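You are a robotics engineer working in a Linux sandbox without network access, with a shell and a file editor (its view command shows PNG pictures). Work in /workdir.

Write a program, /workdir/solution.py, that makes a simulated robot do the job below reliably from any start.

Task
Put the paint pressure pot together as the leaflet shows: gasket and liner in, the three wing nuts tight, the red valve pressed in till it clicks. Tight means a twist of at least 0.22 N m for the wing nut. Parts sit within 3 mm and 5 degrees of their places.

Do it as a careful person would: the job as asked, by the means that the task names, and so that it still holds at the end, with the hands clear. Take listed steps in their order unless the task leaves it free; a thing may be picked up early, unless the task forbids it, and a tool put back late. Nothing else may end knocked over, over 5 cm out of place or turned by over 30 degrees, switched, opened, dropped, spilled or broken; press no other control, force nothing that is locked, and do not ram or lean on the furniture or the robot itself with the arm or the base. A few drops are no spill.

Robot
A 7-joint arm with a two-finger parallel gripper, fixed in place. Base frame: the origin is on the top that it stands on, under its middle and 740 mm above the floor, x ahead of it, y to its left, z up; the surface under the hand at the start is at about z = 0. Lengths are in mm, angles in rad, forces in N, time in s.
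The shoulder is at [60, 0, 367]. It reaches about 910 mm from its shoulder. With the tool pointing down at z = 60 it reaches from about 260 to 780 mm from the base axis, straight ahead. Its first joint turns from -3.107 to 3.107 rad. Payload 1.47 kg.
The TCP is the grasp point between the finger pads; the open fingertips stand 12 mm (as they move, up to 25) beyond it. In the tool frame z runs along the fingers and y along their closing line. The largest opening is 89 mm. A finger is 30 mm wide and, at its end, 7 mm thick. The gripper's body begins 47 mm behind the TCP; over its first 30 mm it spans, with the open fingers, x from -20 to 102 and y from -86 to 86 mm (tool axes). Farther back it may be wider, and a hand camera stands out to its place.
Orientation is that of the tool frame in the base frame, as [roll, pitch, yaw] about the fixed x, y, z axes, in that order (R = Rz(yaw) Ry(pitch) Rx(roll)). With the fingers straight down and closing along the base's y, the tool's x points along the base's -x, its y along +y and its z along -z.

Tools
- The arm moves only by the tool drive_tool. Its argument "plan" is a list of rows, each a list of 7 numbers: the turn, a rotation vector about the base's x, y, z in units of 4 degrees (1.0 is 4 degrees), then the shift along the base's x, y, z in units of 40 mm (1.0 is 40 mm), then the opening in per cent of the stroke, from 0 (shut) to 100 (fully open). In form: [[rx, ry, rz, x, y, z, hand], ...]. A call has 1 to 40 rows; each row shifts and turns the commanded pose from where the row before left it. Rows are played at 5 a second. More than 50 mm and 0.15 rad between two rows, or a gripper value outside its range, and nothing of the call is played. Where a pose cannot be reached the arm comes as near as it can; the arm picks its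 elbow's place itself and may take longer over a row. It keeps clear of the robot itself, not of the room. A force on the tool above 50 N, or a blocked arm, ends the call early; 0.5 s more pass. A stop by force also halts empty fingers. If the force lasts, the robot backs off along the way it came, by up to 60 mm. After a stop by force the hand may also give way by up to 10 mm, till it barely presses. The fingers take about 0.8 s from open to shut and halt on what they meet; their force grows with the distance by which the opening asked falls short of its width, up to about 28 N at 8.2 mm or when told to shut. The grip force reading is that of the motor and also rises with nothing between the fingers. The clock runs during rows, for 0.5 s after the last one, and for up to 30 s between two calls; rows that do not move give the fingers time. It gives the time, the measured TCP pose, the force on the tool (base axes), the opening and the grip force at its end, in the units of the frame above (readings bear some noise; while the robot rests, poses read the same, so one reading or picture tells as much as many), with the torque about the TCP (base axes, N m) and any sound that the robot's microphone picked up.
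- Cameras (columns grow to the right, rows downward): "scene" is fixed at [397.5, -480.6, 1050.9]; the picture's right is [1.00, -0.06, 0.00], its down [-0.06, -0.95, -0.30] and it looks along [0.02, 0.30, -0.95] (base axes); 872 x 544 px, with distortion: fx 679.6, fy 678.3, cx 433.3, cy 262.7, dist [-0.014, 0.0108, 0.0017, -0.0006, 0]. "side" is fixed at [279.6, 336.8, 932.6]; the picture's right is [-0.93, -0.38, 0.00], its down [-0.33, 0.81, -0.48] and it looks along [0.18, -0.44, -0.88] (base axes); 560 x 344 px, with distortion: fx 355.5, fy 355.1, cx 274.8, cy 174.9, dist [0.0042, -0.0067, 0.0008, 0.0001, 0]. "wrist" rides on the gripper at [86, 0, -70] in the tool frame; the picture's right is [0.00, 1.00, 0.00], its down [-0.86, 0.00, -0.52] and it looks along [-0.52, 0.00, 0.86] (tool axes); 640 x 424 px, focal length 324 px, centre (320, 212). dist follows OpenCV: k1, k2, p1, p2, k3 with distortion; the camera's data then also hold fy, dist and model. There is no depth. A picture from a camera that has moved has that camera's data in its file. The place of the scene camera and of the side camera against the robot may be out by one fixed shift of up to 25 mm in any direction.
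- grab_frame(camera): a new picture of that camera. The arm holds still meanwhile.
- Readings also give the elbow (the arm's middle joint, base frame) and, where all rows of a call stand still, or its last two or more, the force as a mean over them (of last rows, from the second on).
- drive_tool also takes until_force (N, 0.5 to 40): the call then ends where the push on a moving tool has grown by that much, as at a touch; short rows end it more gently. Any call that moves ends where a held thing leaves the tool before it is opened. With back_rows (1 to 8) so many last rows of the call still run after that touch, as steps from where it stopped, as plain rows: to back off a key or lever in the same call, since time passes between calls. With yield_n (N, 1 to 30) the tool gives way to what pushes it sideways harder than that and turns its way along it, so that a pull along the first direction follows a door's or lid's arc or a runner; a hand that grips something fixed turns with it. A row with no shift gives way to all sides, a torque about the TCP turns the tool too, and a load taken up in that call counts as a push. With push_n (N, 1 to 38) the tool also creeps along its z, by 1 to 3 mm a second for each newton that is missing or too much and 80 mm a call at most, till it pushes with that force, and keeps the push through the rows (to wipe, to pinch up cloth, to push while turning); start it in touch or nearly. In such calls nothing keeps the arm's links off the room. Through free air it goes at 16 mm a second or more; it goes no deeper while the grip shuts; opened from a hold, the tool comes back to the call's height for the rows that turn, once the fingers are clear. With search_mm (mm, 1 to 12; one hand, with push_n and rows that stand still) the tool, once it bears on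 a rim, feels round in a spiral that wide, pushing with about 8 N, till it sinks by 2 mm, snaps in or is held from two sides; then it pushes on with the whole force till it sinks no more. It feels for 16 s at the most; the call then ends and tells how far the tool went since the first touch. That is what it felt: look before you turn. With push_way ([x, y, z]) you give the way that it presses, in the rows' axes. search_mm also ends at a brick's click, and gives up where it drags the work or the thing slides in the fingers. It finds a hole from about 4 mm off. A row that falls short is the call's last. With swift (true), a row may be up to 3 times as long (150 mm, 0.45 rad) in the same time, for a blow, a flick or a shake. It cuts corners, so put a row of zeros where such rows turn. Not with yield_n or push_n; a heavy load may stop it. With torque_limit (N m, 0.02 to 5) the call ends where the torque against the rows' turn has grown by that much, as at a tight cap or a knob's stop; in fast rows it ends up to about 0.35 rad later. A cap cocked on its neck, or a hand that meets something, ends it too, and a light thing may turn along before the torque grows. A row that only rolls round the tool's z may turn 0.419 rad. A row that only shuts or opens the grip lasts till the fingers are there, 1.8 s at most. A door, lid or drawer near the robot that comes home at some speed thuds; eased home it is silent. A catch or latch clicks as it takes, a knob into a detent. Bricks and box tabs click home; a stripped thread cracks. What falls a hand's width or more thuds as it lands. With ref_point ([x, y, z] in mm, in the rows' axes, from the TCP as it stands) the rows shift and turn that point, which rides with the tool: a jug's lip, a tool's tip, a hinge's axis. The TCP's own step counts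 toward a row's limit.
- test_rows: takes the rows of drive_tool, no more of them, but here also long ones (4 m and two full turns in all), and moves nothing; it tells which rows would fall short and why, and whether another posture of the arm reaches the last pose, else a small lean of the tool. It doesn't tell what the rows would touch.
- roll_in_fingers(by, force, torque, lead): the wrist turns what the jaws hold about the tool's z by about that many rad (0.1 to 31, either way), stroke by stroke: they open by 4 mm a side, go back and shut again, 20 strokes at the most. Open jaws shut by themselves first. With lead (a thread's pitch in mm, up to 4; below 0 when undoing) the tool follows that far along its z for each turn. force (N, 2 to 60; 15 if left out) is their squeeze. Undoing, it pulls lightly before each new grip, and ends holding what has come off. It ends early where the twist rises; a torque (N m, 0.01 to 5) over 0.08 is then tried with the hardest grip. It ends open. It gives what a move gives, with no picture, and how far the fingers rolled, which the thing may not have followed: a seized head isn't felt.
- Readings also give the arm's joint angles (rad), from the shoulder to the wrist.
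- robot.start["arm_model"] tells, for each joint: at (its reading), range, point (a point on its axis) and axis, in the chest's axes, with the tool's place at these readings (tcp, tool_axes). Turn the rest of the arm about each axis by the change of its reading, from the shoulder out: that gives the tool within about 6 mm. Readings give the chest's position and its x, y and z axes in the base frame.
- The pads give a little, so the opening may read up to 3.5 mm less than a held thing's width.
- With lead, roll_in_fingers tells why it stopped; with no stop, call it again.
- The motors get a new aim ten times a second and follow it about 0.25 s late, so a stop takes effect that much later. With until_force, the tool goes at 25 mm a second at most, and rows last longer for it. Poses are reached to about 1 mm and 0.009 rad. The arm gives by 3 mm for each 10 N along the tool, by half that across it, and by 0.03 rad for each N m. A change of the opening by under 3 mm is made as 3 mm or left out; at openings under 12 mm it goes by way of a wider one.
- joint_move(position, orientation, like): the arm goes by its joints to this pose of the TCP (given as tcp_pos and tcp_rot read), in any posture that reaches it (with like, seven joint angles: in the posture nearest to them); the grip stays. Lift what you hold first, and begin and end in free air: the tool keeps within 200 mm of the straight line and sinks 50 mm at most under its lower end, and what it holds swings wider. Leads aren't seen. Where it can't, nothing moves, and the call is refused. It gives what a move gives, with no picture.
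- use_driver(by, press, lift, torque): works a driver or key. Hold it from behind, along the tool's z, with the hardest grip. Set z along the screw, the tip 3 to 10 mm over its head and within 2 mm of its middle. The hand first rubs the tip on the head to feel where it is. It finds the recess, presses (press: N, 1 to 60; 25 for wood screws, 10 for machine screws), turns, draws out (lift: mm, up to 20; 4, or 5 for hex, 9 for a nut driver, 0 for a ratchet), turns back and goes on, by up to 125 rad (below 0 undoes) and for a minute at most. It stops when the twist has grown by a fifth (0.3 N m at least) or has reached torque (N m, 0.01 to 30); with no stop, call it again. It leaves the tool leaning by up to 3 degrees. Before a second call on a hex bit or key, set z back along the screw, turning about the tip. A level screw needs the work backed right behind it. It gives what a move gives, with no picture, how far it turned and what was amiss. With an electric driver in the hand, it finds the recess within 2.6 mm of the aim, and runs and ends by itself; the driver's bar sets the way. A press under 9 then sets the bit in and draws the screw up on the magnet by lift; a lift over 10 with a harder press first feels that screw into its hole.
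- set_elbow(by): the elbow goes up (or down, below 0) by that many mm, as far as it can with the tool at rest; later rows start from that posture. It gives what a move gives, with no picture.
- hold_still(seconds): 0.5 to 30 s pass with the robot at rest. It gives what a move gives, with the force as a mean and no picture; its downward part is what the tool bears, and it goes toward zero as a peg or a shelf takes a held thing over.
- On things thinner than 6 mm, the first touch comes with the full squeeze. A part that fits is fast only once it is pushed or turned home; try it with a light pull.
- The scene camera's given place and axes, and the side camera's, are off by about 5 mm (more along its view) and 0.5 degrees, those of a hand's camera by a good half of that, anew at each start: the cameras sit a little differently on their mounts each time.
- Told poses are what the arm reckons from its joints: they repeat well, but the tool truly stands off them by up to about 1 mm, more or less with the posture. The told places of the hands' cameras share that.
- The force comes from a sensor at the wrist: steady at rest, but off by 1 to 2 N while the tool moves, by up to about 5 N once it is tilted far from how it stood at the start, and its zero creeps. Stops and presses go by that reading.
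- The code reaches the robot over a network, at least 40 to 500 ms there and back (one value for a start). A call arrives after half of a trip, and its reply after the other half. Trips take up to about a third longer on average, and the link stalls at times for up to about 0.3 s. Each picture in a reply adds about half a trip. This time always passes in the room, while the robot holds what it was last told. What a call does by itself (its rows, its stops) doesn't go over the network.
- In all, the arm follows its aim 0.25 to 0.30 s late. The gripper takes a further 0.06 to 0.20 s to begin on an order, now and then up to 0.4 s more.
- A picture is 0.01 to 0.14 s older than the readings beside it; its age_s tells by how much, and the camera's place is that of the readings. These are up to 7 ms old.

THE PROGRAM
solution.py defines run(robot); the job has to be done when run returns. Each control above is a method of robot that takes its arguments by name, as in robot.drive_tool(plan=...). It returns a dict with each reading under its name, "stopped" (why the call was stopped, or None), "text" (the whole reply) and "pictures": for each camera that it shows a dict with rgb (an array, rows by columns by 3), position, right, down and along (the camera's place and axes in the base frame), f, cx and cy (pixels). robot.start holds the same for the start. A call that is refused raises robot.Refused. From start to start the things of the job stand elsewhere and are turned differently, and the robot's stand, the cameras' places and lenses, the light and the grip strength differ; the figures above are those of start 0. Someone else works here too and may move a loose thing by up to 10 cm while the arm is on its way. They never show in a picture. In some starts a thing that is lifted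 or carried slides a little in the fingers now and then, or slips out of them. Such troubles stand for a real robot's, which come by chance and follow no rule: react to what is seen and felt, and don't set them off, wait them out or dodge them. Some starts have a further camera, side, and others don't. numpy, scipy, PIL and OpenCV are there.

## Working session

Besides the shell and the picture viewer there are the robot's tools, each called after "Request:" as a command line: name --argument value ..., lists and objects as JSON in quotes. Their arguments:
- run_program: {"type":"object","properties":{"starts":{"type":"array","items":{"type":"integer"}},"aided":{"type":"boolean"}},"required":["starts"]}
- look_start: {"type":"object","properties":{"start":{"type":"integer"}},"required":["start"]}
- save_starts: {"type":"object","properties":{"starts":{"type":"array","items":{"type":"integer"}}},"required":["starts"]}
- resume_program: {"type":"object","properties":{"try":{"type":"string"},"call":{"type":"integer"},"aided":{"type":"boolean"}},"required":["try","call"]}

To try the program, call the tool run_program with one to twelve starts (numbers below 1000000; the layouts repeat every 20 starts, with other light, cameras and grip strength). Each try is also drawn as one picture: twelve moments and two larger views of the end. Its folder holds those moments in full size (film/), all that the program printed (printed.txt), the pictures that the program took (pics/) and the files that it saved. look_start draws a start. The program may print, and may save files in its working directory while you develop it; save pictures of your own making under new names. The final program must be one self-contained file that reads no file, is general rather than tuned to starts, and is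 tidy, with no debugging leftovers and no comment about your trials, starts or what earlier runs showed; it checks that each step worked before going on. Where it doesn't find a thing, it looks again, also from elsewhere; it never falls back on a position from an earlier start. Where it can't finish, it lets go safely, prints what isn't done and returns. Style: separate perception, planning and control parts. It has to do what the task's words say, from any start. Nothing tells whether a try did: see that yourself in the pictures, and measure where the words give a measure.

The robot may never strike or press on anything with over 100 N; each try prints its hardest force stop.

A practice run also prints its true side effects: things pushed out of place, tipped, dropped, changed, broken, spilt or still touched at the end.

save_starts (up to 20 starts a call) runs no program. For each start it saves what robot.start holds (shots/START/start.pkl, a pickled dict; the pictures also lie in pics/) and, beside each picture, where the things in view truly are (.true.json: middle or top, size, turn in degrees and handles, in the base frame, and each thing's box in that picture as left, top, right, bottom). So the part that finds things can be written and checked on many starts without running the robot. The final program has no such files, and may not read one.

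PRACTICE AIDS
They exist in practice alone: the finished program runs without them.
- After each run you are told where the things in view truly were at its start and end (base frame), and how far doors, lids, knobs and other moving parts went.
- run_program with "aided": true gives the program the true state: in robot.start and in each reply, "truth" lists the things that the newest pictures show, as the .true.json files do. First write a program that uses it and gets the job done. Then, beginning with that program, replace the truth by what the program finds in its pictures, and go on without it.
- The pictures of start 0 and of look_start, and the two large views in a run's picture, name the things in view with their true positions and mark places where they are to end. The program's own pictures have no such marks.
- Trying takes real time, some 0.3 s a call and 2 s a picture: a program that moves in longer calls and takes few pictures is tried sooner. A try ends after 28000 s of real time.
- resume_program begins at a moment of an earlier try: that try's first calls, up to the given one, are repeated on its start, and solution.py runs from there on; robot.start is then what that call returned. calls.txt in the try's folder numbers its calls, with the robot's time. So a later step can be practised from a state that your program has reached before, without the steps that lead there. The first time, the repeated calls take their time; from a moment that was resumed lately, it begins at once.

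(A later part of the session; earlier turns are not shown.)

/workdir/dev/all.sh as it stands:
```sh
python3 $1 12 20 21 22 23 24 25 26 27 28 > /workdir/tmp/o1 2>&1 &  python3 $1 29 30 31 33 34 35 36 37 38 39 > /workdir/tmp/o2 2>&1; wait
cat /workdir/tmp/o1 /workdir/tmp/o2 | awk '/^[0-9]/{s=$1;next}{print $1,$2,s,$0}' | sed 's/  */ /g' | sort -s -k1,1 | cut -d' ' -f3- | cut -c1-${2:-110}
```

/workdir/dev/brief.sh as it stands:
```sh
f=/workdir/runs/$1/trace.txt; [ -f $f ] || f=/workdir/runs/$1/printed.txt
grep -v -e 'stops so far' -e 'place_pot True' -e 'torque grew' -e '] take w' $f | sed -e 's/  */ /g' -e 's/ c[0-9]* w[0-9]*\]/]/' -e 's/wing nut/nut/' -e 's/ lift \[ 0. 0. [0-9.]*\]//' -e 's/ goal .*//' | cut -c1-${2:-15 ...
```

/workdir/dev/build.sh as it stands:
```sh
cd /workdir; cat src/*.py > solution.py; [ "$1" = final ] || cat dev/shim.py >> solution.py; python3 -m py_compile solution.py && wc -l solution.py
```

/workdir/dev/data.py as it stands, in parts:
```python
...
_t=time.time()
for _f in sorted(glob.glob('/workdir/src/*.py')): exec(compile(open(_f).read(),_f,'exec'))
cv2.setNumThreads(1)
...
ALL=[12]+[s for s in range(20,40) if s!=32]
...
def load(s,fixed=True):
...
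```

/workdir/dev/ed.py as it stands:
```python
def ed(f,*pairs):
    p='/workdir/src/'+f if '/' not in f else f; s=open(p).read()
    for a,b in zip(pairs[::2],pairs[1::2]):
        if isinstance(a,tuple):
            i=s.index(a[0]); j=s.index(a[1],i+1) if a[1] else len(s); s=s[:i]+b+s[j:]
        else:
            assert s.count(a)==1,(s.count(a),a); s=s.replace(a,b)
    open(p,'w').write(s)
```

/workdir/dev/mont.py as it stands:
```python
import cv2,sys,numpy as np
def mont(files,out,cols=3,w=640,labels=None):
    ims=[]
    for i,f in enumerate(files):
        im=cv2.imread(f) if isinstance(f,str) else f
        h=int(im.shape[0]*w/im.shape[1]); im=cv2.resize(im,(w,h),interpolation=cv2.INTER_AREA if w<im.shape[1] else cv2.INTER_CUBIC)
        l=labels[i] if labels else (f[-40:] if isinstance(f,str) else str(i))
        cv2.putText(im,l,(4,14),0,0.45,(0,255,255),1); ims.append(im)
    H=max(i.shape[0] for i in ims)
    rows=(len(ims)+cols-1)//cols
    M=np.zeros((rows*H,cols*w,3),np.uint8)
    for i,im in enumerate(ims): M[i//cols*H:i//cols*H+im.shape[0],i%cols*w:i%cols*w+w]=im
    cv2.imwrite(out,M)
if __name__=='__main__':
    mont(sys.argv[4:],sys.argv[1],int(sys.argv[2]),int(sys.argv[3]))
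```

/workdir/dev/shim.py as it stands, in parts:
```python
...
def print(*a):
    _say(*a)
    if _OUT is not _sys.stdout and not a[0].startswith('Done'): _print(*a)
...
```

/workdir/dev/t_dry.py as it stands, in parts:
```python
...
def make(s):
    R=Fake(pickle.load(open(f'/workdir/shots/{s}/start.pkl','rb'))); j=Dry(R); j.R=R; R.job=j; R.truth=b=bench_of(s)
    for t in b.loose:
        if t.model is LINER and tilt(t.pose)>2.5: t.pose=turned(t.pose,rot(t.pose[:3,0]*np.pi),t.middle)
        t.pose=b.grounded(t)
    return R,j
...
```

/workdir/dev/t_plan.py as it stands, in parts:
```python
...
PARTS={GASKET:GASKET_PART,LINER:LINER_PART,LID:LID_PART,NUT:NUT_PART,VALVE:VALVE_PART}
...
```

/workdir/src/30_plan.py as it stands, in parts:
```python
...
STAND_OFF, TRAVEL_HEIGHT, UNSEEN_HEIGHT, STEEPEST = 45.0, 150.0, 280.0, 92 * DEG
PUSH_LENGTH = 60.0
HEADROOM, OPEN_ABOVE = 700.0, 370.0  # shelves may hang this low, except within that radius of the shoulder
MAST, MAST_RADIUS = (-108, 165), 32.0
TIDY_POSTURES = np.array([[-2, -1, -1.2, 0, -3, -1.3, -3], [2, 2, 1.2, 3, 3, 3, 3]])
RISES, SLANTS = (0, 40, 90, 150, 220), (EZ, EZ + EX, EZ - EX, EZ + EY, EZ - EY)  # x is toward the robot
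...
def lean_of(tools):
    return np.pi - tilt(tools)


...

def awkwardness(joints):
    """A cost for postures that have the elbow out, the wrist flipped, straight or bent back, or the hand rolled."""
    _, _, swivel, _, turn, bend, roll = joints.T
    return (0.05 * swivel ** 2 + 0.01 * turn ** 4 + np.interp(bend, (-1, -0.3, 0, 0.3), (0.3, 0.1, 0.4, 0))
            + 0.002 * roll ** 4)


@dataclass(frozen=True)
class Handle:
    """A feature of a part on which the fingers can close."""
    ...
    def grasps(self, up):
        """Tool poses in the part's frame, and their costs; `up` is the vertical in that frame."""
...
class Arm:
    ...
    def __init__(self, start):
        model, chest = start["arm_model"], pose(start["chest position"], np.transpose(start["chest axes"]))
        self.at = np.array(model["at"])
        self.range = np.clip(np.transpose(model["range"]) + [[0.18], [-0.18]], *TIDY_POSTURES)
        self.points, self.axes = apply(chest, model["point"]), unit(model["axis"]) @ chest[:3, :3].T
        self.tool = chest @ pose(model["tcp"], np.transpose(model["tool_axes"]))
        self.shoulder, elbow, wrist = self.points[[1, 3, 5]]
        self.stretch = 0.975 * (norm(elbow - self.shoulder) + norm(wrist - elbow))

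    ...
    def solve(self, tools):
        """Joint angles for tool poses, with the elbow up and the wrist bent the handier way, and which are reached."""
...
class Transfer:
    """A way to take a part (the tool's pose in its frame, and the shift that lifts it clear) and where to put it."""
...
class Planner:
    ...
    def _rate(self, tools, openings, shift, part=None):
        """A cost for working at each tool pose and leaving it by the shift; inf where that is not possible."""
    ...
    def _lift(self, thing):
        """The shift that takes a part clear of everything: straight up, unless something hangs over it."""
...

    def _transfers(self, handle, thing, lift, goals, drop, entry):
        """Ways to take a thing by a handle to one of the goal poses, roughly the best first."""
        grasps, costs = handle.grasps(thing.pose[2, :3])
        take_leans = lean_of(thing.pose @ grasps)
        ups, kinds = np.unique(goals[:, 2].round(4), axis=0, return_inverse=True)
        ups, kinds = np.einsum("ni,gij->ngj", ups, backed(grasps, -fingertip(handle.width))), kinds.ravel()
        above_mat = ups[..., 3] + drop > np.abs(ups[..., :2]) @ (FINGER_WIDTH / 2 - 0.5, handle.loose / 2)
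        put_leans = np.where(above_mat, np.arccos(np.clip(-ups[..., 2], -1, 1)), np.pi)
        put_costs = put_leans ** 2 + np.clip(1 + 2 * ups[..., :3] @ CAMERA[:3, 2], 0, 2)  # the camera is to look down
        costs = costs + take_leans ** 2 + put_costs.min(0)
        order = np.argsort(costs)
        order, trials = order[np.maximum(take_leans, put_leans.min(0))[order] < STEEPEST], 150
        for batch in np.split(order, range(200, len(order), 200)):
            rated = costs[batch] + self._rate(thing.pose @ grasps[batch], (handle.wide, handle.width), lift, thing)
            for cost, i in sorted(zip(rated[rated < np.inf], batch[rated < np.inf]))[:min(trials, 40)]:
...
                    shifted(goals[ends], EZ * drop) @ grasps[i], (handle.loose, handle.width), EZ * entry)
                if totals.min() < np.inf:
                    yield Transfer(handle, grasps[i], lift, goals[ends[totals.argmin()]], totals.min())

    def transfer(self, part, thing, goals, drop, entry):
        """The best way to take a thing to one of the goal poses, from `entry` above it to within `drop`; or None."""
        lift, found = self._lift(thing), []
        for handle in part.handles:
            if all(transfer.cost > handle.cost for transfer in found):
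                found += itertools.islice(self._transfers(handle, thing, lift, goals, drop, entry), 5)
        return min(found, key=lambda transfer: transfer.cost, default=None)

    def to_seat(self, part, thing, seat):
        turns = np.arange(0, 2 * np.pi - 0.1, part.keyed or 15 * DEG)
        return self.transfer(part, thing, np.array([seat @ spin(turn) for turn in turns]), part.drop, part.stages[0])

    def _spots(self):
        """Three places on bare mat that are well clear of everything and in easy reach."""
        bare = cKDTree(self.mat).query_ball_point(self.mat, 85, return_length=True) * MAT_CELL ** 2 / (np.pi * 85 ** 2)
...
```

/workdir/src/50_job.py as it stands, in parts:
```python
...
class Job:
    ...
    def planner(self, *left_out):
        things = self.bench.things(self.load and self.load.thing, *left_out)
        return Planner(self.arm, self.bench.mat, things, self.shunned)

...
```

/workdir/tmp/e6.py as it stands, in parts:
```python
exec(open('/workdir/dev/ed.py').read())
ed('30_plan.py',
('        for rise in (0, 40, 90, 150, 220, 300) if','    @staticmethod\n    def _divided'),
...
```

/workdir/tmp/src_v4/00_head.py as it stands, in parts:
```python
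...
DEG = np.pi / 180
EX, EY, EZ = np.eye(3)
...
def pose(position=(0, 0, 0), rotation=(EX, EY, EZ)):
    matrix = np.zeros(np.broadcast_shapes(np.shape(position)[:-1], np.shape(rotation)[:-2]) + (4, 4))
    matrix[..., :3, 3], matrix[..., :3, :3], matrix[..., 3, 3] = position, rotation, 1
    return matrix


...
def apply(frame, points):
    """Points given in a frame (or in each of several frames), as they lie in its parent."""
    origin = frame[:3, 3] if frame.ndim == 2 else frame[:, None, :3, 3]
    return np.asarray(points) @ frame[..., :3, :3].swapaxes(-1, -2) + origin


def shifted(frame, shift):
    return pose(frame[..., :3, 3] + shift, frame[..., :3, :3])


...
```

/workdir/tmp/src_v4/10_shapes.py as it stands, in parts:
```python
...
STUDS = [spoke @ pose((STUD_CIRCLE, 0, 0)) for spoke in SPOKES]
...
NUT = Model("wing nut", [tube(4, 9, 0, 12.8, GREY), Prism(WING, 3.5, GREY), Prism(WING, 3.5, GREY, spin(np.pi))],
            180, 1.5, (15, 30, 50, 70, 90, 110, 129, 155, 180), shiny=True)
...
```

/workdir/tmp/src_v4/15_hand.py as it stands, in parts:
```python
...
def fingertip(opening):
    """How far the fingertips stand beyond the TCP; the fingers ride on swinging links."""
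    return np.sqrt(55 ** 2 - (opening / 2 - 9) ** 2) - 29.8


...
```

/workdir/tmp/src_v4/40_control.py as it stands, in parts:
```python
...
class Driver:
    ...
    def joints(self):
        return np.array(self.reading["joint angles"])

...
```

```bash
cd /workdir && python3 - <<'E'
exec(open('dev/ed.py').read())
ed('30_plan.py',
('def awkwardness','@dataclass(frozen=True)\nclass Handle'),
'''def awkwardness(joints):
    """A cost for postures with the elbow out or folded up, the wrist flipped or straight, or the hand rolled far."""
    _, _, swivel, fold, turn, bend, roll = joints.T
    return (0.05 * swivel ** 2 + 0.01 * turn ** 4 + 0.002 * roll ** 4 + np.interp(fold, (2.9, 3.1), (0, 0.8))
            + np.interp(bend, (-1, -0.3, 0, 0.3), (0.3, 0.1, 0.4, 0)))


''','[[-2, -1, -1.2, 0, -3, -1.3, -3], [2, 2, 1.2, 3, 3, 3, 3]]','[[-2, -1, -1.2, 0.1, -2.87, -1.3, -2.87], [2, 1.9, 1.2, 3.1, 2.87, 2.9, 2.87]]','[[0.18], [-0.18]]','[[0.08], [-0.08]]')
E
cd dev; (python3 t_near.py 0 > ../tmp/o1 2>&1 & python3 t_near.py 15 > ../tmp/o2 2>&1; wait); cat ../tmp/o1 ../tmp/o2 | sed 's/array//; s/  */ /g' | tail -n +6
```

```text
0 11 9rad (4.7, 'pot') 162 [(([-0.3, 0.3, 0. , 2.8, 1.3, 0.3, 0. ]), 20, 36.6)] j3 0.0 j4 2.93 j5 0.9 ['wing nut:w37 c1.6 20/20'] 12s
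30 13 11rad (10.6, 'wing nut') 211 [(([-0.2, 0.3, -0. , 2.8, 2.1, 0.4, -0. ]), 20, 18)] j3 0.2 j4 3.11 j5 1.8 ['wing nut:w18 c1.6 20/20'] 11s
60 15 11rad (5.8, 'lid') 192 [(([ 0.1, 0.4, -0. , 2.8, -1.2, 0.5, -0. ]), 30, 18)] j3 0.1 j4 3.10 j5 0.9 [] 10s
90 13 9rad (6.1, 'wing nut') 210 [(([-0.3, 0.3, 0.1, 2.8, 1. , 0.3, 0. ]), 20, 18)] j3 0.0 j4 2.96 j5 0.9 [] 6s
120 13 15rad (7.7, 'lid') 150 [(([ 0.6, 0.5, -0.1, 3. , 0.8, -0.4, -2.1]), 20, 18)] j3 0.2 j4 3.01 j5 1.6 ['wing nut:w18 c1.5 20/20'] 15s
Trying again: the arm finds no clear way.
150 20 16rad (10.7, 'wing nut') 197 [(([-0.5, 0.3, 0.3, 2.9, 0.2, 0.1, -2.8]), 10, 18)] j3 0.1 j4 3.01 j5 0.9 ['wing nut:w18 c1.8 10/10', 'wing nut:w18 c2.0 10/10'] 14s
Trying again: the arm finds no clear way.
15 21 15rad (0.5, "robot's foot") 205 [(([-0.2, 0.3, -0.1, 2.9, 2.4, 0.4, 0. ]), 20, 18)] j3 0.3 j4 3.12 j5 2.1 ['wing nut:w18 c1.8 10/10', 'wing nut:w18 c2.0 20/20'] 22s
45 17 12rad (12.6, "robot's foot") 302 [(([-1. , 0.5, 0.1, 3. , -0.9, -0.3, 2. ]), 20, 18)] j3 0.5 j4 3.09 j5 1.8 ['wing nut:w18 c1.5 20/20'] 9s
75 11 9rad (5.9, 'wing nut') 169 [(([-0.3, 0.3, 0. , 2.8, 1.3, 0.3, 0. ]), 20, 18)] j3 0.0 j4 2.98 j5 0.9 [] 8s
105 13 9rad (5.4, 'wing nut') 198 [(([-0.3, 0.3, 0. , 2.8, 1.3, 0.3, 0. ]), 20, 18)] j3 0.0 j4 2.92 j5 0.9 [] 9s
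135 15 16rad (3.5, 'lid') 192 [(([-0.5, 0.3, 0.2, 2.8, 0.6, 0.3, -3. ]), 20, 18)] j3 0.2 j4 3.01 j5 0.9 [] 8s
Trying again: the arm finds no clear way.
165 21 15rad (2.0, 'pot') 164 [(([-0.3, 0.3, 0. , 2.8, 1.3, 0.3, 0. ]), 20, 36.6), (array([-0.3, 0.3, 0. , 2.8, 1.8, 0.3, -0. ]), 20, 36.6)] j3 0.1 j4 3.10 j5 1.3 ['wing nut:w37 c1.8 20/20', 'wing nut:w37 c2.3 20/20'] 55s
```

```bash
cd /workdir/dev; sh all.sh t_dry.py 200; awk 'length>120' ../src/*.py
```

```text
12 dry [9, 4, 4, 4, 9, 8, 6] 144 134 rad (-2.9, 'lid board', 'lid') (188, 'nuts') ['gasket:w18 c1.3 10/10', 'lid:w7 c4.4 60/68'] 43s
20 dry [9, 4, 4, 4, 9, 8, 6] 125 113 rad (9.4, 'wing nut', 'valve') (174, 'lid') ['wing nut:w4 c3.0 30/30'] 40s
21 dry [9, 4, 4, 4, 9, 8, 6] 128 101 rad (5.4, 'lid', 'nuts') (174, 'lid') ['wing nut:w37 c1.8 20/20'] 43s
22 dry [9, 4, 4, 4, 9, 8, 6] 119 102 rad (8.3, 'wing nut', 'valve') (202, 'nuts') [] 33s
23 dry [9, 4, 4, 4, 9, 8, 6] 124 115 rad (11.6, 'pot', 'liner') (200, 'gasket') [] 34s
24 dry [9, 4, 4, 4, 9, 8, 6] 121 100 rad (11.1, 'pot', 'liner') (181, 'lid') [] 34s
25 dry [9, 4, 4, 4, 9, 8, 6] 130 102 rad (7.0, 'lid', 'nuts') (197, 'nuts') [] 35s
26 dry [9, 4, 4, 4, 9, 8, 6] 124 106 rad (7.0, 'lid board', 'valve') (181, 'lid') ['gasket:w18 c1.3 10/10'] 34s
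27 dry [9, 4, 4, 4, 9, 8, 6] 136 120 rad (5.3, 'pot', 'lid') (170, 'nuts') ['lid:w26 c2.5 42/70'] 34s
28 dry [9, 4, 4, 4, 9, 8, 6] 126 118 rad (9.4, 'liner', 'gasket') (194, 'lid') ['gasket:w18 c1.7 10/10'] 34s
29 dry [9, 4, 4, 4, 9, 8, 6] 122 110 rad (10.3, 'lid', 'nuts') (189, 'valve') [] 34s
30 dry [9, 4, 4, 4, 9, 8, 6] 123 111 rad (8.2, 'pot', 'gasket') (183, 'lid') [] 32s
31 dry [9, 4, 4, 4, 9, 8, 6] 124 109 rad (9.6, 'lid', 'nuts') (170, 'lid') [] 33s
33 dry [9, 4, 4, 4, 9, 8, 6] 121 99 rad (7.5, 'liner', 'gasket') (205, 'nuts') [] 33s
34 dry [9, 4, 4, 4, 9, 8, 6] 125 116 rad (10.7, 'pot', 'liner') (211, 'nuts') [] 34s
35 dry [9, 4, 4, 4, 9, 8, 6] 121 103 rad (11.0, 'pot', 'liner') (197, 'gasket') ['wing nut:w18 c1.7 0/0'] 38s
36 dry [9, 4, 4, 4, 9, 8, 6] 137 120 rad (11.3, 'lid', 'nuts') (240, 'nuts') ['wing nut:w37 c5.7 10/90', 'SINK'] 37s
37 dry [9, 4, 4, 4, 9, 8, 6] 126 110 rad (10.0, 'pot', 'nuts') (180, 'valve') ['wing nut:w37 c3.1 40/40'] 38s
38 dry [9, 4, 4, 4, 9, 8, 6] 122 102 rad (8.9, 'lid', 'nuts') (182, 'nuts') ['gasket:w18 c1.3 10/10'] 35s
39 dry [9, 4, 4, 4, 9, 8, 6] 124 94 rad (11.1, 'pot', 'liner') (181, 'nuts') ['gasket:w18 c1.7 10/10'] 34s
```

```bash
cd /workdir/dev; sed -i "s#glob.glob('/workdir/src/\*.py')#glob.glob(os.environ.get('SRC','/workdir/src')+'/*.py')#" data.py; cat > t_cmp.py <<'E'
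from t_dry import *
for s in ALL:
    R,j=make(s); b=j.bench=R.truth; k=0
    for m,part in PARTS.items():
        for t in [t for t in b.loose if t.model is m]:
            seat=b.pot.pose@(STUDS[k] if m is NUT else pose())@pose(EZ*part.seat); k+=m is NUT
            tr=j.planner(t).to_seat(part,t,seat)
            if tr:
                a=t.pose@tr.grasp; q=j.arm.solve(a[None])[0][0]
                print(s,m.name[-6:],'w%.0f %.0f/%.0f tipz%.0f'%(tr.handle.width,lean_of(a)/DEG,lean_of(tr.goal@tr.grasp)/DEG,apply(tr.grasp,EZ*fingertip(tr.handle.width))[2]),'|c%.1f'%tr.cost,a[:2,3].round(),q[2:].round(1))
            else: print(s,'none |')
            t.pose=seat
E
(SRC=/workdir/tmp/src_v4 python3 t_cmp.py > ../tmp/o1 2>&1 & python3 t_cmp.py > ../tmp/o2 2>&1; wait); paste -d'|' ../tmp/o1 ../tmp/o2 | awk -F'|' '$1!=$3' | sed 's/  */ /g'
```

```text
20 liner w58 0/0 tipz73 |c0.1 [305. -96.] [0. 3. 0. 0.2 0.1]|20 liner w58 15/15 tipz73 |c0.2 [308. -96.] [-0. 2.8 -0.2 0.6 -0.2]
21 ng nut w18 10/10 tipz4 |c1.0 [270. -40.] [ 0.1 2.9 -0. 0.1 -2.9]|21 ng nut w37 20/20 tipz8 |c1.8 [273. -48.] [0. 2.8 1.5 0.3 0. ]
21 valve w20 0/0 tipz21 |c0.0 [ 369. -255.] [ 0. 2.5 -0. 0.2 -0.1]|21 valve w20 10/10 tipz21 |c0.1 [ 371. -257.] [-0. 2.3 -0. 0.5 -0.1]
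26 liner w58 0/0 tipz73 |c0.1 [324. -41.] [ 0. 3. -0. 0.2 0.1]|26 liner w58 15/15 tipz73 |c0.2 [327. -41.] [-0. 2.7 -0.1 0.6 -0.1]
28 ng nut w18 10/10 tipz4 |c0.9 [ 547. -224.] [ 0. 2.1 0.1 0.2 -0.3]|28 ng nut w37 10/10 tipz8 |c1.1 [ 558. -229.] [0. 1.9 0.3 0.5 1.3]
28 ng nut w18 0/0 tipz2 |c0.2 [ 608. -280.] [ 0. 1.5 -0. 0.7 -0.3]|28 ng nut w18 10/10 tipz3 |c0.5 [ 604. -280.] [ 0. 1.8 0.1 0.4 -0.5]
35 lid w26 27/30 tipz29 |c0.6 [560. -82.] [-0.1 2.3 -1.2 0.3 1.9]|35 lid w26 29/30 tipz32 |c0.7 [556. -78.] [-0.1 2.2 -1.1 0.5 1.6]
35 ng nut w18 10/10 tipz3 |c0.3 [ 510. -202.] [0.1 2.1 0.4 0.4 1.3]|35 ng nut w18 0/0 tipz2 |c1.7 [ 512. -199.] [ 0. 2.1 -0. 0.4 -1. ]
39 gasket w18 20/20 tipz-2 |c0.8 [274. -29.] [-0. 2.9 -1.5 0.3 -0.1]|39 gasket w18 10/10 tipz-5 |c1.7 [273. -39.] [-0.2 2.9 1.6 0.2 0.1]
```

```bash
cd /workdir && python3 - <<'E'
exec(open('dev/ed.py').read())
ed('30_plan.py','(2.9, 3.1), (0, 0.8)','(2.95, 3.1), (0, 0.6)',
'''    def _transfers(self, handle, thing, lift, goals, drop, entry):
        """Ways to take a thing by a handle to one of the goal poses, roughly the best first."""
''','''    def _transfers(self, handle, thing, lift, goals, drop, entry, bound):
        """Ever better ways to take a thing by a handle to one of the goal poses, all costing less than the bound."""
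''',
('        for batch in np.split(order','    def to_seat'),
'''        for batch in np.split(order, range(200, len(order), 200)):
            if not trials or costs[batch].min(initial=np.inf) + WORTH_TRYING >= bound:
                return
            rated = costs[batch] + self._rate(thing.pose @ grasps[batch], (handle.wide, handle.width), lift, thing)
            for cost, i in sorted(zip(rated, batch))[:min(trials, 40)]:
                if cost + WORTH_TRYING >= bound:
                    break
                ends, trials = np.argsort(put_costs[kinds, i], kind="stable")[:48], trials - 1
                totals = cost + put_costs[kinds[ends], i] - put_costs[:, i].min() + self._rate(
                    shifted(goals[ends], EZ * drop) @ grasps[i], (handle.loose, handle.width), EZ * entry)
                if totals.min() < bound:
                    bound = totals.min()
                    yield Transfer(handle, grasps[i], lift, goals[ends[totals.argmin()]], bound)

    def transfer(self, part, thing, goals, drop, entry):
        """The best way to take a thing to one of the goal poses, from `entry` above it to within `drop`; or None."""
        lift, best, bound = self._lift(thing), None, np.inf
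        for handle in part.handles:
            for best in self._transfers(handle, thing, lift, goals, drop, entry, bound) if handle.cost < bound else ():
                bound = best.cost
        return best

''','PUSH_LENGTH = 60.0','PUSH_LENGTH, WORTH_TRYING = 60.0, 0.1')
E
cd dev; time python3 t_cmp.py > ../tmp/o2 2>&1; paste -d'|' ../tmp/o1 ../tmp/o2 | awk -F'|' '$1!=$3' | sed 's/  */ /g'; awk 'length>120' ../src/*.py
```

```text
12 gasket w18 10/10 tipz-5 |c0.4 [241. 133.] [0.1 2.9 1.3 0.2 0.1]|12 gasket w18 20/20 tipz-2 |c0.8 [236. 137.] [0.1 2.8 0.9 0.4 0.1]
20 liner w58 0/0 tipz73 |c0.1 [305. -96.] [0. 3. 0. 0.2 0.1]|20 liner w58 15/15 tipz73 |c0.2 [308. -96.] [-0. 2.8 -0.2 0.6 -0.2]
21 valve w20 0/0 tipz21 |c0.0 [ 369. -255.] [ 0. 2.5 -0. 0.2 -0.1]|21 valve w20 10/10 tipz21 |c0.1 [ 371. -257.] [-0. 2.3 -0. 0.5 -0.1]
26 gasket w18 10/10 tipz-5 |c0.4 [254. 119.] [0.1 2.8 1.4 0.2 0.1]|26 gasket w18 20/20 tipz-2 |c0.8 [250. 124.] [0.1 2.8 0.9 0.4 0.1]
26 liner w58 0/0 tipz73 |c0.1 [324. -41.] [ 0. 3. -0. 0.2 0.1]|26 liner w58 15/15 tipz73 |c0.2 [327. -41.] [-0. 2.7 -0.1 0.6 -0.1]
28 gasket w18 10/10 tipz-2 |c0.7 [209. 176.] [-0.1 2.9 -1.3 0.2 -0.2]|28 gasket w18 20/20 tipz-2 |c0.8 [214. 171.] [-0.1 2.8 -0.9 0.4 -0.2]
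28 ng nut w18 0/0 tipz2 |c0.2 [ 608. -280.] [ 0. 1.5 -0. 0.7 -0.3]|28 ng nut w18 10/10 tipz3 |c0.3 [ 611. -282.] [0. 1.3 0. 1. 0.1]
35 lid w26 27/30 tipz29 |c0.6 [560. -82.] [-0.1 2.3 -1.2 0.3 1.9]|35 lid w26 29/30 tipz32 |c0.7 [556. -78.] [-0.1 2.2 -1.1 0.5 1.6]
real	2m42.946s
user	2m42.150s
sys	0m0.533s
```

```bash
cd /workdir; sh dev/build.sh; cp -r src tmp/src_v5
```

```text
2028 solution.py
```

Request:
run_program --starts '[100,101,102,103,104,106,107,108,112,115,116,119]' --aided true

```text
start 100: the program ran to its end; ended at 1154 s after 496 calls; force stops 0; side effects: none; picture: runs/028_start100/film.png
truly, at the start (base frame, mm): blue pressure pot middle [475.0, -151.0, 68.0], turned -3.0 degrees; black gasket middle [283.0, 136.0, 20.0], turned -57.0 degrees; white liner cup middle [305.0, -96.0, 46.0], turned 152.0 degrees; pot lid middle [713.0, -247.0, 70.0], turned -32.0 degrees; red relief valve middle [568.0, -270.0, 20.0], turned 96.0 degrees; wing nut middle [779.0, -321.0, 20.0], turned 147.0 degrees; wing nut middle [643.0, -335.0, 20.0], turned -160.0 degrees; wing nut middle [704.0, -386.0, 20.0], turned 33.0 degrees; paint pot leaflet middle [732.0, 47.0, 133.0], turned -50.0 degrees; gasket board middle [321.0, 160.0, 9.0], turned -57.0 degrees
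truly, at the end (base frame, mm): blue pressure pot middle [473.0, -151.0, 68.0], turned -4.0 degrees; black gasket middle [474.0, -151.0, 94.0], turned -44.0 degrees; white liner cup middle [472.0, -152.0, 64.0], turned 117.0 degrees; pot lid middle [474.0, -142.0, 89.0], turned -4.0 degrees; red relief valve middle [473.0, -152.0, 156.0], turned 102.0 degrees; wing nut middle [477.0, -93.0, 130.0], turned -176.0 degrees; wing nut middle [421.0, -176.0, 130.0], turned 124.0 degrees; wing nut middle [521.0, -183.0, 130.0], turned 87.0 degrees; paint pot leaflet middle [732.0, 47.0, 133.0], turned -50.0 degrees; lid board middle [687.0, -287.0, 39.0], turned -32.0 degrees
Trying again: the lid slipped out of the fingers.
Trying again: the wing nut slipped out of the fingers.
Trying again: the wing nut has moved.

start 101: the program ran to its end; ended at 858 s after 441 calls; force stops 0; side effects: none; picture: runs/028_start101/film.png
truly, at the start (base frame, mm): blue pressure pot middle [395.0, -88.0, 68.0], turned 38.0 degrees; black gasket middle [189.0, 110.0, 20.0], turned -33.0 degrees; white liner cup middle [251.0, 237.0, 54.0], turned -122.0 degrees; pot lid middle [602.0, -215.0, 70.0], turned 136.0 degrees; red relief valve middle [369.0, -255.0, 20.0], turned 70.0 degrees; wing nut middle [274.0, -42.0, 12.0], turned -13.0 degrees; wing nut middle [496.0, -337.0, 12.0], turned -126.0 degrees; wing nut middle [527.0, -371.0, 12.0], turned -155.0 degrees; paint pot leaflet middle [588.0, 178.0, 133.0], turned -38.0 degrees; gasket board middle [213.0, 148.0, 9.0], turned -33.0 degrees
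truly, at the end (base frame, mm): blue pressure pot middle [394.0, -88.0, 68.0], turned 38.0 degrees; black gasket middle [394.0, -89.0, 94.0], turned -16.0 degrees; white liner cup middle [395.0, -88.0, 64.0], turned 164.0 degrees; pot lid middle [390.0, -98.0, 89.0], turned 158.0 degrees; red relief valve middle [393.0, -89.0, 156.0], turned 107.0 degrees; wing nut middle [452.0, -80.0, 130.0], turned 42.0 degrees; wing nut middle [358.0, -43.0, 130.0], turned -113.0 degrees; wing nut middle [373.0, -142.0, 130.0], turned 149.0 degrees; paint pot leaflet middle [588.0, 178.0, 133.0], turned -38.0 degrees; lid board middle [586.0, -218.0, 39.0], turned -48.0 degrees

start 102: the program ran to its end; ended at 1035 s after 444 calls; force stops 0; side effects: none; picture: runs/028_start102/film.png
truly, at the start (base frame, mm): blue pressure pot middle [453.0, 333.0, 68.0], turned -11.0 degrees; black gasket middle [143.0, 275.0, 20.0], turned -6.0 degrees; white liner cup middle [336.0, 181.0, 46.0], turned 65.0 degrees; pot lid middle [693.0, 327.0, 70.0], turned -9.0 degrees; red relief valve middle [538.0, 219.0, 20.0], turned -106.0 degrees; wing nut middle [593.0, 306.0, 20.0], turned -122.0 degrees; wing nut middle [693.0, 171.0, 20.0], turned 97.0 degrees; wing nut middle [742.0, 223.0, 20.0], turned 46.0 degrees
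truly, at the end (base frame, mm): blue pressure pot middle [451.0, 332.0, 68.0], turned -11.0 degrees; black gasket middle [451.0, 332.0, 94.0], turned -7.0 degrees; white liner cup middle [452.0, 332.0, 64.0], turned 70.0 degrees; pot lid middle [453.0, 341.0, 89.0], turned -11.0 degrees; red relief valve middle [451.0, 331.0, 156.0], turned -60.0 degrees; wing nut middle [396.0, 314.0, 130.0], turned 133.0 degrees; wing nut middle [495.0, 294.0, 130.0], turned 28.0 degrees; wing nut middle [462.0, 389.0, 130.0], turned 1.0 degrees; paint pot leaflet middle [403.0, 584.0, 133.0], turned -9.0 degrees; gasket board middle [147.0, 320.0, 9.0], turned -6.0 degrees; lid board middle [686.0, 279.0, 39.0], turned -9.0 degrees
Trying again: the gasket slipped out of the fingers.

start 103: the program ran to its end; ended at 1001 s after 438 calls; force stops 0; side effects: none; picture: runs/028_start103/film.png
truly, at the start (base frame, mm): blue pressure pot middle [441.0, -26.0, 68.0], turned -119.0 degrees; black gasket middle [224.0, 196.0, 20.0], turned -66.0 degrees; white liner cup middle [389.0, 144.0, 49.0], turned 98.0 degrees; pot lid middle [646.0, -145.0, 68.0], turned -26.0 degrees; red relief valve middle [412.0, -255.0, 20.0], turned -163.0 degrees; wing nut middle [603.0, -399.0, 12.0], turned -70.0 degrees; wing nut middle [576.0, -279.0, 20.0], turned 55.0 degrees; wing nut middle [625.0, -314.0, 20.0], turned -163.0 degrees; paint pot leaflet middle [641.0, 206.0, 133.0], turned -50.0 degrees; gasket board middle [265.0, 214.0, 9.0], turned -66.0 degrees
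truly, at the end (base frame, mm): blue pressure pot middle [441.0, -26.0, 68.0], turned -120.0 degrees; black gasket middle [441.0, -26.0, 94.0], turned -176.0 degrees; white liner cup middle [441.0, -25.0, 64.0], turned 97.0 degrees; pot lid middle [440.0, -16.0, 89.0], turned 0.0 degrees; red relief valve middle [440.0, -26.0, 156.0], turned -125.0 degrees; wing nut middle [491.0, -55.0, 130.0], turned -41.0 degrees; wing nut middle [391.0, -55.0, 130.0], turned -13.0 degrees; wing nut middle [441.0, 32.0, 130.0], turned 117.0 degrees; paint pot leaflet middle [641.0, 206.0, 133.0], turned -50.0 degrees; lid board middle [629.0, -226.0, 39.0], turned -45.0 degrees; gasket board middle [266.0, 214.0, 9.0], turned -66.0 degrees

start 104: the program ran to its end; ended at 943 s after 432 calls; force stops 0; side effects: none; picture: runs/028_start104/film.png
truly, at the start (base frame, mm): blue pressure pot middle [491.0, 100.0, 68.0], turned -87.0 degrees; black gasket middle [184.0, 144.0, 20.0], turned 5.0 degrees; white liner cup middle [335.0, 128.0, 46.0], turned -43.0 degrees; pot lid middle [764.0, 204.0, 70.0], turned -5.0 degrees; red relief valve middle [680.0, 261.0, 28.0], turned 156.0 degrees; wing nut middle [560.0, 277.0, 12.0], turned 62.0 degrees; wing nut middle [739.0, 17.0, 12.0], turned 145.0 degrees; wing nut middle [818.0, 75.0, 20.0], turned 60.0 degrees; gasket board middle [180.0, 189.0, 9.0], turned 5.0 degrees; paint pot leaflet middle [513.0, 429.0, 133.0], turned -1.0 degrees
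truly, at the end (base frame, mm): blue pressure pot middle [491.0, 100.0, 68.0], turned -87.0 degrees; black gasket middle [491.0, 100.0, 94.0], turned -21.0 degrees; white liner cup middle [491.0, 99.0, 64.0], turned -63.0 degrees; pot lid middle [485.0, 108.0, 89.0], turned 32.0 degrees; red relief valve middle [490.0, 100.0, 156.0], turned 166.0 degrees; wing nut middle [464.0, 49.0, 130.0], turned 8.0 degrees; wing nut middle [460.0, 149.0, 130.0], turned 130.0 degrees; wing nut middle [549.0, 103.0, 130.0], turned 24.0 degrees; paint pot leaflet middle [513.0, 429.0, 133.0], turned -1.0 degrees; lid board middle [759.0, 156.0, 39.0], turned -5.0 degrees
Trying again: the liner has moved.

start 106: the program ran to its end; ended at 1019 s after 455 calls; force stops 0; side effects: none; picture: runs/028_start106/film.png
truly, at the start (base frame, mm): blue pressure pot middle [424.0, -162.0, 68.0], turned -34.0 degrees; black gasket middle [223.0, 95.0, 20.0], turned -47.0 degrees; white liner cup middle [324.0, -41.0, 46.0], turned 120.0 degrees; pot lid middle [681.0, -276.0, 70.0], turned -51.0 degrees; red relief valve middle [769.0, -347.0, 20.0], turned -45.0 degrees; wing nut middle [606.0, -148.0, 12.0], turned 29.0 degrees; wing nut middle [591.0, -368.0, 20.0], turned 160.0 degrees; wing nut middle [628.0, -405.0, 20.0], turned 14.0 degrees; lid board middle [644.0, -306.0, 39.0], turned -51.0 degrees
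truly, at the end (base frame, mm): blue pressure pot middle [425.0, -162.0, 68.0], turned -35.0 degrees; black gasket middle [424.0, -162.0, 94.0], turned 30.0 degrees; pot lid middle [430.0, -155.0, 89.0], turned -35.0 degrees; red relief valve middle [424.0, -163.0, 157.0], turned -110.0 degrees; wing nut middle [367.0, -158.0, 130.0], turned -69.0 degrees; wing nut middle [450.0, -214.0, 130.0], turned 114.0 degrees; wing nut middle [458.0, -114.0, 130.0], turned -37.0 degrees; paint pot leaflet middle [701.0, 97.0, 133.0], turned -46.0 degrees; lid board middle [644.0, -306.0, 39.0], turned -51.0 degrees
Stopped, as the valve does not click. Not done: the valve.

start 107: the program ran to its end; ended at 1053 s after 472 calls; force stops 0; side effects: none; picture: runs/028_start107/film.png
truly, at the start (base frame, mm): blue pressure pot middle [468.0, 135.0, 68.0], turned -13.0 degrees; black gasket middle [180.0, 196.0, 20.0], turned -33.0 degrees; white liner cup middle [259.0, 312.0, 54.0], turned -91.0 degrees; pot lid middle [766.0, 277.0, 50.0], turned 144.0 degrees; red relief valve middle [542.0, 16.0, 20.0], turned 164.0 degrees; wing nut middle [853.0, 50.0, 12.0], turned 164.0 degrees; wing nut middle [711.0, 117.0, 20.0], turned 101.0 degrees; wing nut middle [759.0, 62.0, 12.0], turned 78.0 degrees; gasket board middle [205.0, 234.0, 9.0], turned -33.0 degrees; paint pot leaflet middle [394.0, 489.0, 133.0], turned -1.0 degrees
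truly, at the end (base frame, mm): blue pressure pot middle [466.0, 134.0, 68.0], turned -13.0 degrees; black gasket middle [467.0, 134.0, 94.0], turned 165.0 degrees; white liner cup middle [467.0, 135.0, 64.0], turned -133.0 degrees; pot lid middle [474.0, 127.0, 89.0], turned -134.0 degrees; red relief valve middle [467.0, 134.0, 156.0], turned -152.0 degrees; wing nut middle [480.0, 191.0, 130.0], turned -147.0 degrees; wing nut middle [411.0, 118.0, 130.0], turned 107.0 degrees; wing nut middle [508.0, 95.0, 130.0], turned -53.0 degrees; lid board middle [709.0, 192.0, 39.0], turned 1.0 degrees; paint pot leaflet middle [394.0, 489.0, 133.0], turned -1.0 degrees; gasket board middle [205.0, 234.0, 9.0], turned -33.0 degrees

start 108: the program ran to its end; ended at 1321 s after 580 calls; force stops 0; side effects: none; picture: runs/028_start108/film.png
truly, at the start (base frame, mm): blue pressure pot middle [332.0, -10.0, 68.0], turned -88.0 degrees; black gasket middle [181.0, 148.0, 20.0], turned -51.0 degrees; white liner cup middle [282.0, 293.0, 50.0], turned -2.0 degrees; pot lid middle [628.0, -157.0, 70.0], turned -45.0 degrees; red relief valve middle [613.0, -15.0, 20.0], turned -128.0 degrees; wing nut middle [627.0, -374.0, 12.0], turned 51.0 degrees; wing nut middle [559.0, -226.0, 20.0], turned -27.0 degrees; wing nut middle [608.0, -280.0, 20.0], turned -21.0 degrees; paint pot leaflet middle [639.0, 230.0, 133.0], turned -42.0 degrees; gasket board middle [216.0, 176.0, 9.0], turned -51.0 degrees
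truly, at the end (base frame, mm): blue pressure pot middle [331.0, -12.0, 68.0], turned -88.0 degrees; black gasket middle [331.0, -13.0, 94.0], turned -20.0 degrees; white liner cup middle [332.0, -12.0, 64.0], turned -26.0 degrees; pot lid middle [340.0, -12.0, 89.0], turned -88.0 degrees; red relief valve middle [330.0, -12.0, 156.0], turned -157.0 degrees; wing nut middle [389.0, -10.0, 130.0], turned -20.0 degrees; wing nut middle [304.0, -63.0, 130.0], turned -171.0 degrees; wing nut middle [300.0, 38.0, 130.0], turned -105.0 degrees; paint pot leaflet middle [639.0, 230.0, 133.0], turned -42.0 degrees; lid board middle [594.0, -191.0, 39.0], turned -45.0 degrees
Trying again: the liner slipped out of the fingers.
Trying again: the liner does not go in.

start 112: the program ran to its end; ended at 950 s after 491 calls; force stops 0; side effects: none; picture: runs/028_start112/film.png
truly, at the start (base frame, mm): blue pressure pot middle [392.0, -53.0, 68.0], turned 163.0 degrees; black gasket middle [214.0, 104.0, 20.0], turned -38.0 degrees; white liner cup middle [380.0, 336.0, 46.0], turned 117.0 degrees; pot lid middle [585.0, 12.0, 58.0], turned -177.0 degrees; red relief valve middle [757.0, -256.0, 20.0], turned -146.0 degrees; wing nut middle [591.0, -458.0, 12.0], turned -6.0 degrees; wing nut middle [544.0, -315.0, 12.0], turned 2.0 degrees; wing nut middle [623.0, -327.0, 20.0], turned 21.0 degrees; lid board middle [629.0, -227.0, 39.0], turned -45.0 degrees
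truly, at the end (base frame, mm): blue pressure pot middle [391.0, -53.0, 68.0], turned 164.0 degrees; black gasket middle [391.0, -52.0, 94.0], turned -10.0 degrees; white liner cup middle [391.0, -53.0, 64.0], turned 59.0 degrees; pot lid middle [387.0, -63.0, 89.0], turned 164.0 degrees; red relief valve middle [390.0, -53.0, 156.0], turned -144.0 degrees; wing nut middle [351.0, -11.0, 130.0], turned -114.0 degrees; wing nut middle [374.0, -108.0, 130.0], turned -57.0 degrees; wing nut middle [447.0, -39.0, 130.0], turned -16.0 degrees; paint pot leaflet middle [625.0, 183.0, 133.0], turned -47.0 degrees; lid board middle [629.0, -227.0, 39.0], turned -45.0 degrees
Trying again: the wing nut has moved.

start 115: the program ran to its end; ended at 1009 s after 500 calls; force stops 0; side effects: none; picture: runs/028_start115/film.png
truly, at the start (base frame, mm): blue pressure pot middle [340.0, 65.0, 68.0], turned -46.0 degrees; black gasket middle [152.0, 262.0, 20.0], turned -74.0 degrees; white liner cup middle [423.0, 166.0, 46.0], turned 118.0 degrees; pot lid middle [589.0, -111.0, 65.0], turned 29.0 degrees; red relief valve middle [441.0, -9.0, 20.0], turned 28.0 degrees; wing nut middle [532.0, 55.0, 12.0], turned -50.0 degrees; wing nut middle [512.0, -199.0, 20.0], turned 47.0 degrees; wing nut middle [551.0, -252.0, 20.0], turned 12.0 degrees; paint pot leaflet middle [553.0, 282.0, 133.0], turned -44.0 degrees; lid board middle [572.0, -154.0, 39.0], turned -53.0 degrees
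truly, at the end (base frame, mm): blue pressure pot middle [339.0, 66.0, 68.0], turned -47.0 degrees; black gasket middle [339.0, 65.0, 94.0], turned -119.0 degrees; white liner cup middle [340.0, 66.0, 64.0], turned 64.0 degrees; pot lid middle [346.0, 72.0, 89.0], turned -47.0 degrees; red relief valve middle [339.0, 65.0, 156.0], turned 55.0 degrees; wing nut middle [283.0, 83.0, 130.0], turned -102.0 degrees; wing nut middle [352.0, 10.0, 130.0], turned 36.0 degrees; wing nut middle [381.0, 106.0, 130.0], turned 17.0 degrees; paint pot leaflet middle [553.0, 282.0, 133.0], turned -44.0 degrees; lid board middle [572.0, -154.0, 39.0], turned -53.0 degrees
Trying again: the lid does not go in.

start 116: the program ran to its end; ended at 1033 s after 499 calls; force stops 0; side effects: none; picture: runs/028_start116/film.png
truly, at the start (base frame, mm): blue pressure pot middle [390.0, -129.0, 68.0], turned -79.0 degrees; black gasket middle [236.0, 79.0, 20.0], turned -38.0 degrees; white liner cup middle [311.0, 242.0, 49.0], turned 135.0 degrees; pot lid middle [600.0, -208.0, 70.0], turned -26.0 degrees; red relief valve middle [561.0, -83.0, 20.0], turned 135.0 degrees; wing nut middle [681.0, -327.0, 8.0], turned -135.0 degrees; wing nut middle [543.0, -325.0, 20.0], turned -104.0 degrees; wing nut middle [573.0, -367.0, 20.0], turned 110.0 degrees
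truly, at the end (base frame, mm): blue pressure pot middle [389.0, -128.0, 68.0], turned -80.0 degrees; black gasket middle [389.0, -129.0, 94.0], turned -5.0 degrees; white liner cup middle [389.0, -128.0, 64.0], turned 32.0 degrees; pot lid middle [398.0, -127.0, 89.0], turned -80.0 degrees; red relief valve middle [388.0, -128.0, 156.0], turned 138.0 degrees; wing nut middle [446.0, -118.0, 130.0], turned 108.0 degrees; wing nut middle [351.0, -84.0, 130.0], turned -130.0 degrees; wing nut middle [369.0, -182.0, 130.0], turned 58.0 degrees; lid board middle [571.0, -263.0, 39.0], turned -49.0 degrees; paint pot leaflet middle [599.0, 158.0, 133.0], turned -50.0 degrees
Trying again: the wing nut has moved.
Trying again: the wing nut has moved.

start 119: the program ran to its end; ended at 816 s after 421 calls; force stops 0; side effects: none; picture: runs/028_start119/film.png
truly, at the start (base frame, mm): blue pressure pot middle [265.0, -327.0, 68.0], turned -88.0 degrees; black gasket middle [234.0, -33.0, 20.0], turned -94.0 degrees; white liner cup middle [430.0, -119.0, 46.0], turned 104.0 degrees; pot lid middle [339.0, -554.0, 70.0], turned 6.0 degrees; red relief valve middle [356.0, -455.0, 20.0], turned -106.0 degrees; wing nut middle [419.0, -412.0, 12.0], turned -145.0 degrees; wing nut middle [235.0, -648.0, 20.0], turned 55.0 degrees; wing nut middle [162.0, -649.0, 12.0], turned 92.0 degrees; lid board middle [285.0, -605.0, 39.0], turned -90.0 degrees; paint pot leaflet middle [610.0, -374.0, 133.0], turned -95.0 degrees
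truly, at the end (base frame, mm): blue pressure pot middle [263.0, -325.0, 68.0], turned -88.0 degrees; black gasket middle [263.0, -325.0, 94.0], turned -26.0 degrees; white liner cup middle [263.0, -326.0, 64.0], turned 61.0 degrees; pot lid middle [257.0, -317.0, 89.0], turned 32.0 degrees; red relief valve middle [262.0, -325.0, 156.0], turned -106.0 degrees; wing nut middle [236.0, -376.0, 130.0], turned 74.0 degrees; wing nut middle [232.0, -276.0, 130.0], turned 27.0 degrees; wing nut middle [321.0, -323.0, 130.0], turned 19.0 degrees; paint pot leaflet middle [610.0, -374.0, 133.0], turned -95.0 degrees; lid board middle [285.0, -605.0, 39.0], turned -90.0 degrees
```

```bash
cd /workdir; sh dev/brief.sh 028_start106 170 | tail -14; python3 - <<'E'
import pickle,glob,numpy as np
np.set_printoptions(suppress=True,precision=2,linewidth=200)
for d in sorted(glob.glob('runs/02[4578]_*')):
    s,log=pickle.load(open(d+'/log.pkl','rb'))
    for i,(n,k,o) in enumerate(log):
        if k.get('until_force',0)>20: print(d[5:],i+1,k['until_force'],'from',log[i-1][2]['tcp_pos'][2],log[i-1][2]['ft_force'][2],'to',o['tcp_pos'][2],o['ft_force'],o['moment'],o.get('heard'),'w',o['gripper_width'],'j6 %.2f'%o['joint angles'][5],(o['stopped'] or '')[11:60])
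E
```

```text
[402 919s] place 2v nut [ 458.9 -114.3 118.8] T0.0 Y147 s0.67 | err [ 1.9 -0.3 0.4] T0 Y-33.0
[412 939s] tighten (0.28:0.00) 0.67!-0.20 0.69:0.29 0.72:0.33 0.75:0.42
[412 939s] Done: the nuts.
[420 953s] place 2v valve [ 770.9 -347.7 0.8] T0.0 Y23 s0.74 | err [ 1.9 -0.7 0.8] T0 Y-45.0
[420 953s] to_seat w20 cost 0.67 lean 30/30 tipz 22.2
[433 979s] see_in_hand d [-0. -0.1 -0.2] r [-0.1 -0.3 0.1] w20.0 valve [ 426.5 -162.3 162.3] T0.4 Y-35 s0.65 | err [ 1.5 -1.4 1.3] T1 Y-103.0
[435 983s] move False left [-0. -0.3 11.9] F [1.2, 0.2, 0.0]
[437 987s] move False left [-0.4 -0.9 8.1] F [1.2, -1.7, -0.7]
[444 997s] place 2v valve [ 426. -163.4 136.7] T0.0 Y-49 s0.77 | err [ 1. -0.4 -0.3] T0 Y-111.0
[448 1006s] move False left [ 1.4 -0.7 23.1] F [0.3, -0.1, 1.3]
[451 1012s] move False left [-0.1 -0.4 23.1] F [0.3, 0.1, 1.4]
[452 1013s] move True left [-1.9 1. 0. ] F [0.2, 0.0, 0.4]
[452 1013s] Stopped, as the valve does not click. Not done: the valve.
[455 1018s] end
024_start61 449 28 from 205.1 0.4 to 199.8 [-0.1, -0.7, 1.4] [0.05, -0.09, -0.01] snap w 0.0 j6 0.68 row 14: the force on the tool changed by as much 
024_start64 423 28 from 205.2 -0.6 to 200.0 [-0.4, -0.1, -0.3] [0.02, -0.06, 0.02] snap w 0.0 j6 0.72 row 13: the force on the tool changed by as much 
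024_start78 430 28 from 205.2 0.0 to 200.2 [0.0, -0.4, 0.5] [0.03, 0.0, 0.0] snap w 0.0 j6 0.68 row 13: the force on the tool changed by as much 
024_start79 431 28 from 205.0 -0.2 to 199.8 [-1.0, -0.6, 0.6] [0.05, -0.02, 0.0] snap w 0.0 j6 0.69 row 15: the force on the tool changed by as much 
025_start60 450 28 from 205.0 -0.9 to 200.1 [-1.1, -0.2, -0.1] [0.07, -0.09, 0.0] snap w 0.0 j6 0.72 row 14: the force on the tool changed by as much 
025_start66 440 28 from 206.2 0.9 to 200.0 [-0.3, 0.4, 0.9] [-0.06, 0.0, -0.01] snap w 0.0 j6 0.69 row 14: the force on the tool changed by as much 
025_start70 418 28 from 205.1 -0.2 to 200.4 [0.0, -0.3, 0.1] [-0.02, 0.05, 0.01] snap w 0.0 j6 0.69 row 13: the force on the tool changed by as much 
025_start71 427 28 from 205.7 0.4 to 200.2 [0.2, 0.1, 1.4] [-0.11, 0.08, 0.0] snap w 0.0 j6 0.77 row 16: the force on the tool changed by as much 
025_start72 572 28 from 206.0 1.0 to 200.3 [0.1, 0.4, 1.2] [-0.07, -0.05, -0.03] snap w 0.0 j6 0.68 row 14: the force on the tool changed by as much 
025_start73 425 28 from 205.3 0.4 to 200.4 [0.1, 0.6, 0.5] [-0.09, 0.02, -0.02] snap w 0.0 j6 0.75 row 15: the force on the tool changed by as much 
025_start74 411 28 from 206.2 0.0 to 200.2 [-0.6, 0.6, 0.7] [-0.05, 0.06, 0.01] snap w 0.0 j6 0.68 row 14: the force on the tool changed by as much 
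025_start75 449 28 from 204.9 0.0 to 199.9 [0.1, 0.0, 0.5] [0.11, 0.01, 0.01] snap w 0.0 j6 0.71 row 13: the force on the tool changed by as much 
025_start76 446 28 from 205.4 -0.8 to 200.3 [-1.2, 0.6, 0.8] [-0.02, 0.01, -0.01] snap w 0.0 j6 0.69 row 14: the force on the tool changed by as much 
027_start63 482 28 from 204.1 -0.5 to 200.0 [0.2, 0.6, -0.2] [-0.03, 0.04, 0.01] snap w 0.0 j6 0.68 row 13: the force on the tool changed by as much 
027_start67 527 28 from 205.3 0.2 to 200.2 [-0.1, 0.4, 0.3] [-0.09, 0.03, -0.04] snap w 0.0 j6 0.71 row 15: the force on the tool changed by as much 
027_start77 427 28 from 205.2 -0.1 to 200.1 [-0.2, -0.2, 0.7] [0.01, -0.05, -0.01] snap w 0.0 j6 0.69 row 14: the force on the tool changed by as much 
027_start81 600 28 from 205.0 -0.8 to 200.3 [-0.3, 0.4, 0.1] [-0.1, -0.05, 0.03] snap w 0.0 j6 0.68 row 13: the force on the tool changed by as much 
028_start100 492 28 from 204.9 -0.9 to 200.4 [2.1, 0.7, -0.2] [-0.12, 0.29, 0.03] snap w 0.0 j6 0.72 row 13: the force on the tool changed by as much 
028_start101 437 28 from 205.3 0.8 to 200.7 [0.2, -0.5, 1.5] [0.08, -0.02, 0.02] snap w 0.0 j6 0.68 row 12: the force on the tool changed by as much 
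028_start102 440 28 from 205.6 -0.7 to 200.3 [0.5, -0.2, 0.3] [-0.09, 0.14, -0.02] snap w 0.0 j6 0.80 row 16: the force on the tool changed by as much 
028_start103 434 28 from 205.6 -0.8 to 200.3 [0.2, 0.1, -0.3] [-0.01, 0.09, -0.01] snap w 0.0 j6 0.69 row 13: the force on the tool changed by as much 
028_start104 428 28 from 205.4 0.0 to 200.3 [0.4, -0.5, 1.1] [0.04, 0.17, -0.02] snap w 0.0 j6 0.72 row 13: the force on the tool changed by as much 
028_start106 448 28 from 204.8 0.4 to 202.1 [0.3, -0.1, 1.3] [-0.04, 0.04, -0.01] None w 0.0 j6 0.70 row 13: the force on the tool changed by as much 
028_start106 451 36 from 204.4 0.1 to 202.1 [0.3, 0.1, 1.4] [-0.05, 0.04, -0.01] None w 0.0 j6 0.70 row 16: the force on the tool changed by as much 
028_start107 468 28 from 206.5 0.3 to 200.5 [-0.3, -1.0, 1.5] [-0.02, -0.05, 0.01] snap w 0.0 j6 0.71 row 15: the force on the tool changed by as much 
028_start108 576 28 from 205.2 0.1 to 200.7 [0.3, 0.5, -0.2] [-0.07, 0.04, 0.0] snap w 0.0 j6 0.73 row 13: the force on the tool changed by as much 
028_start112 487 28 from 205.4 -0.1 to 200.1 [0.4, 0.0, -0.2] [-0.01, -0.02, 0.02] snap w 0.0 j6 0.69 row 14: the force on the tool changed by as much 
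028_start115 496 28 from 204.8 0.2 to 200.0 [-0.4, 0.1, 0.9] [0.0, -0.09, 0.0] snap w 0.0 j6 0.71 row 12: the force on the tool changed by as much 
028_start116 495 28 from 205.3 -0.6 to 200.3 [0.0, -0.8, 0.7] [0.09, 0.04, 0.01] snap w 0.0 j6 0.68 row 13: the force on the tool changed by as much 
028_start119 417 28 from 205.2 -0.8 to 200.4 [-0.9, 0.3, -0.6] [-0.1, -0.16, -0.02] snap w 0.0 j6 0.68 row 12: the force on the tool changed by as much 
```

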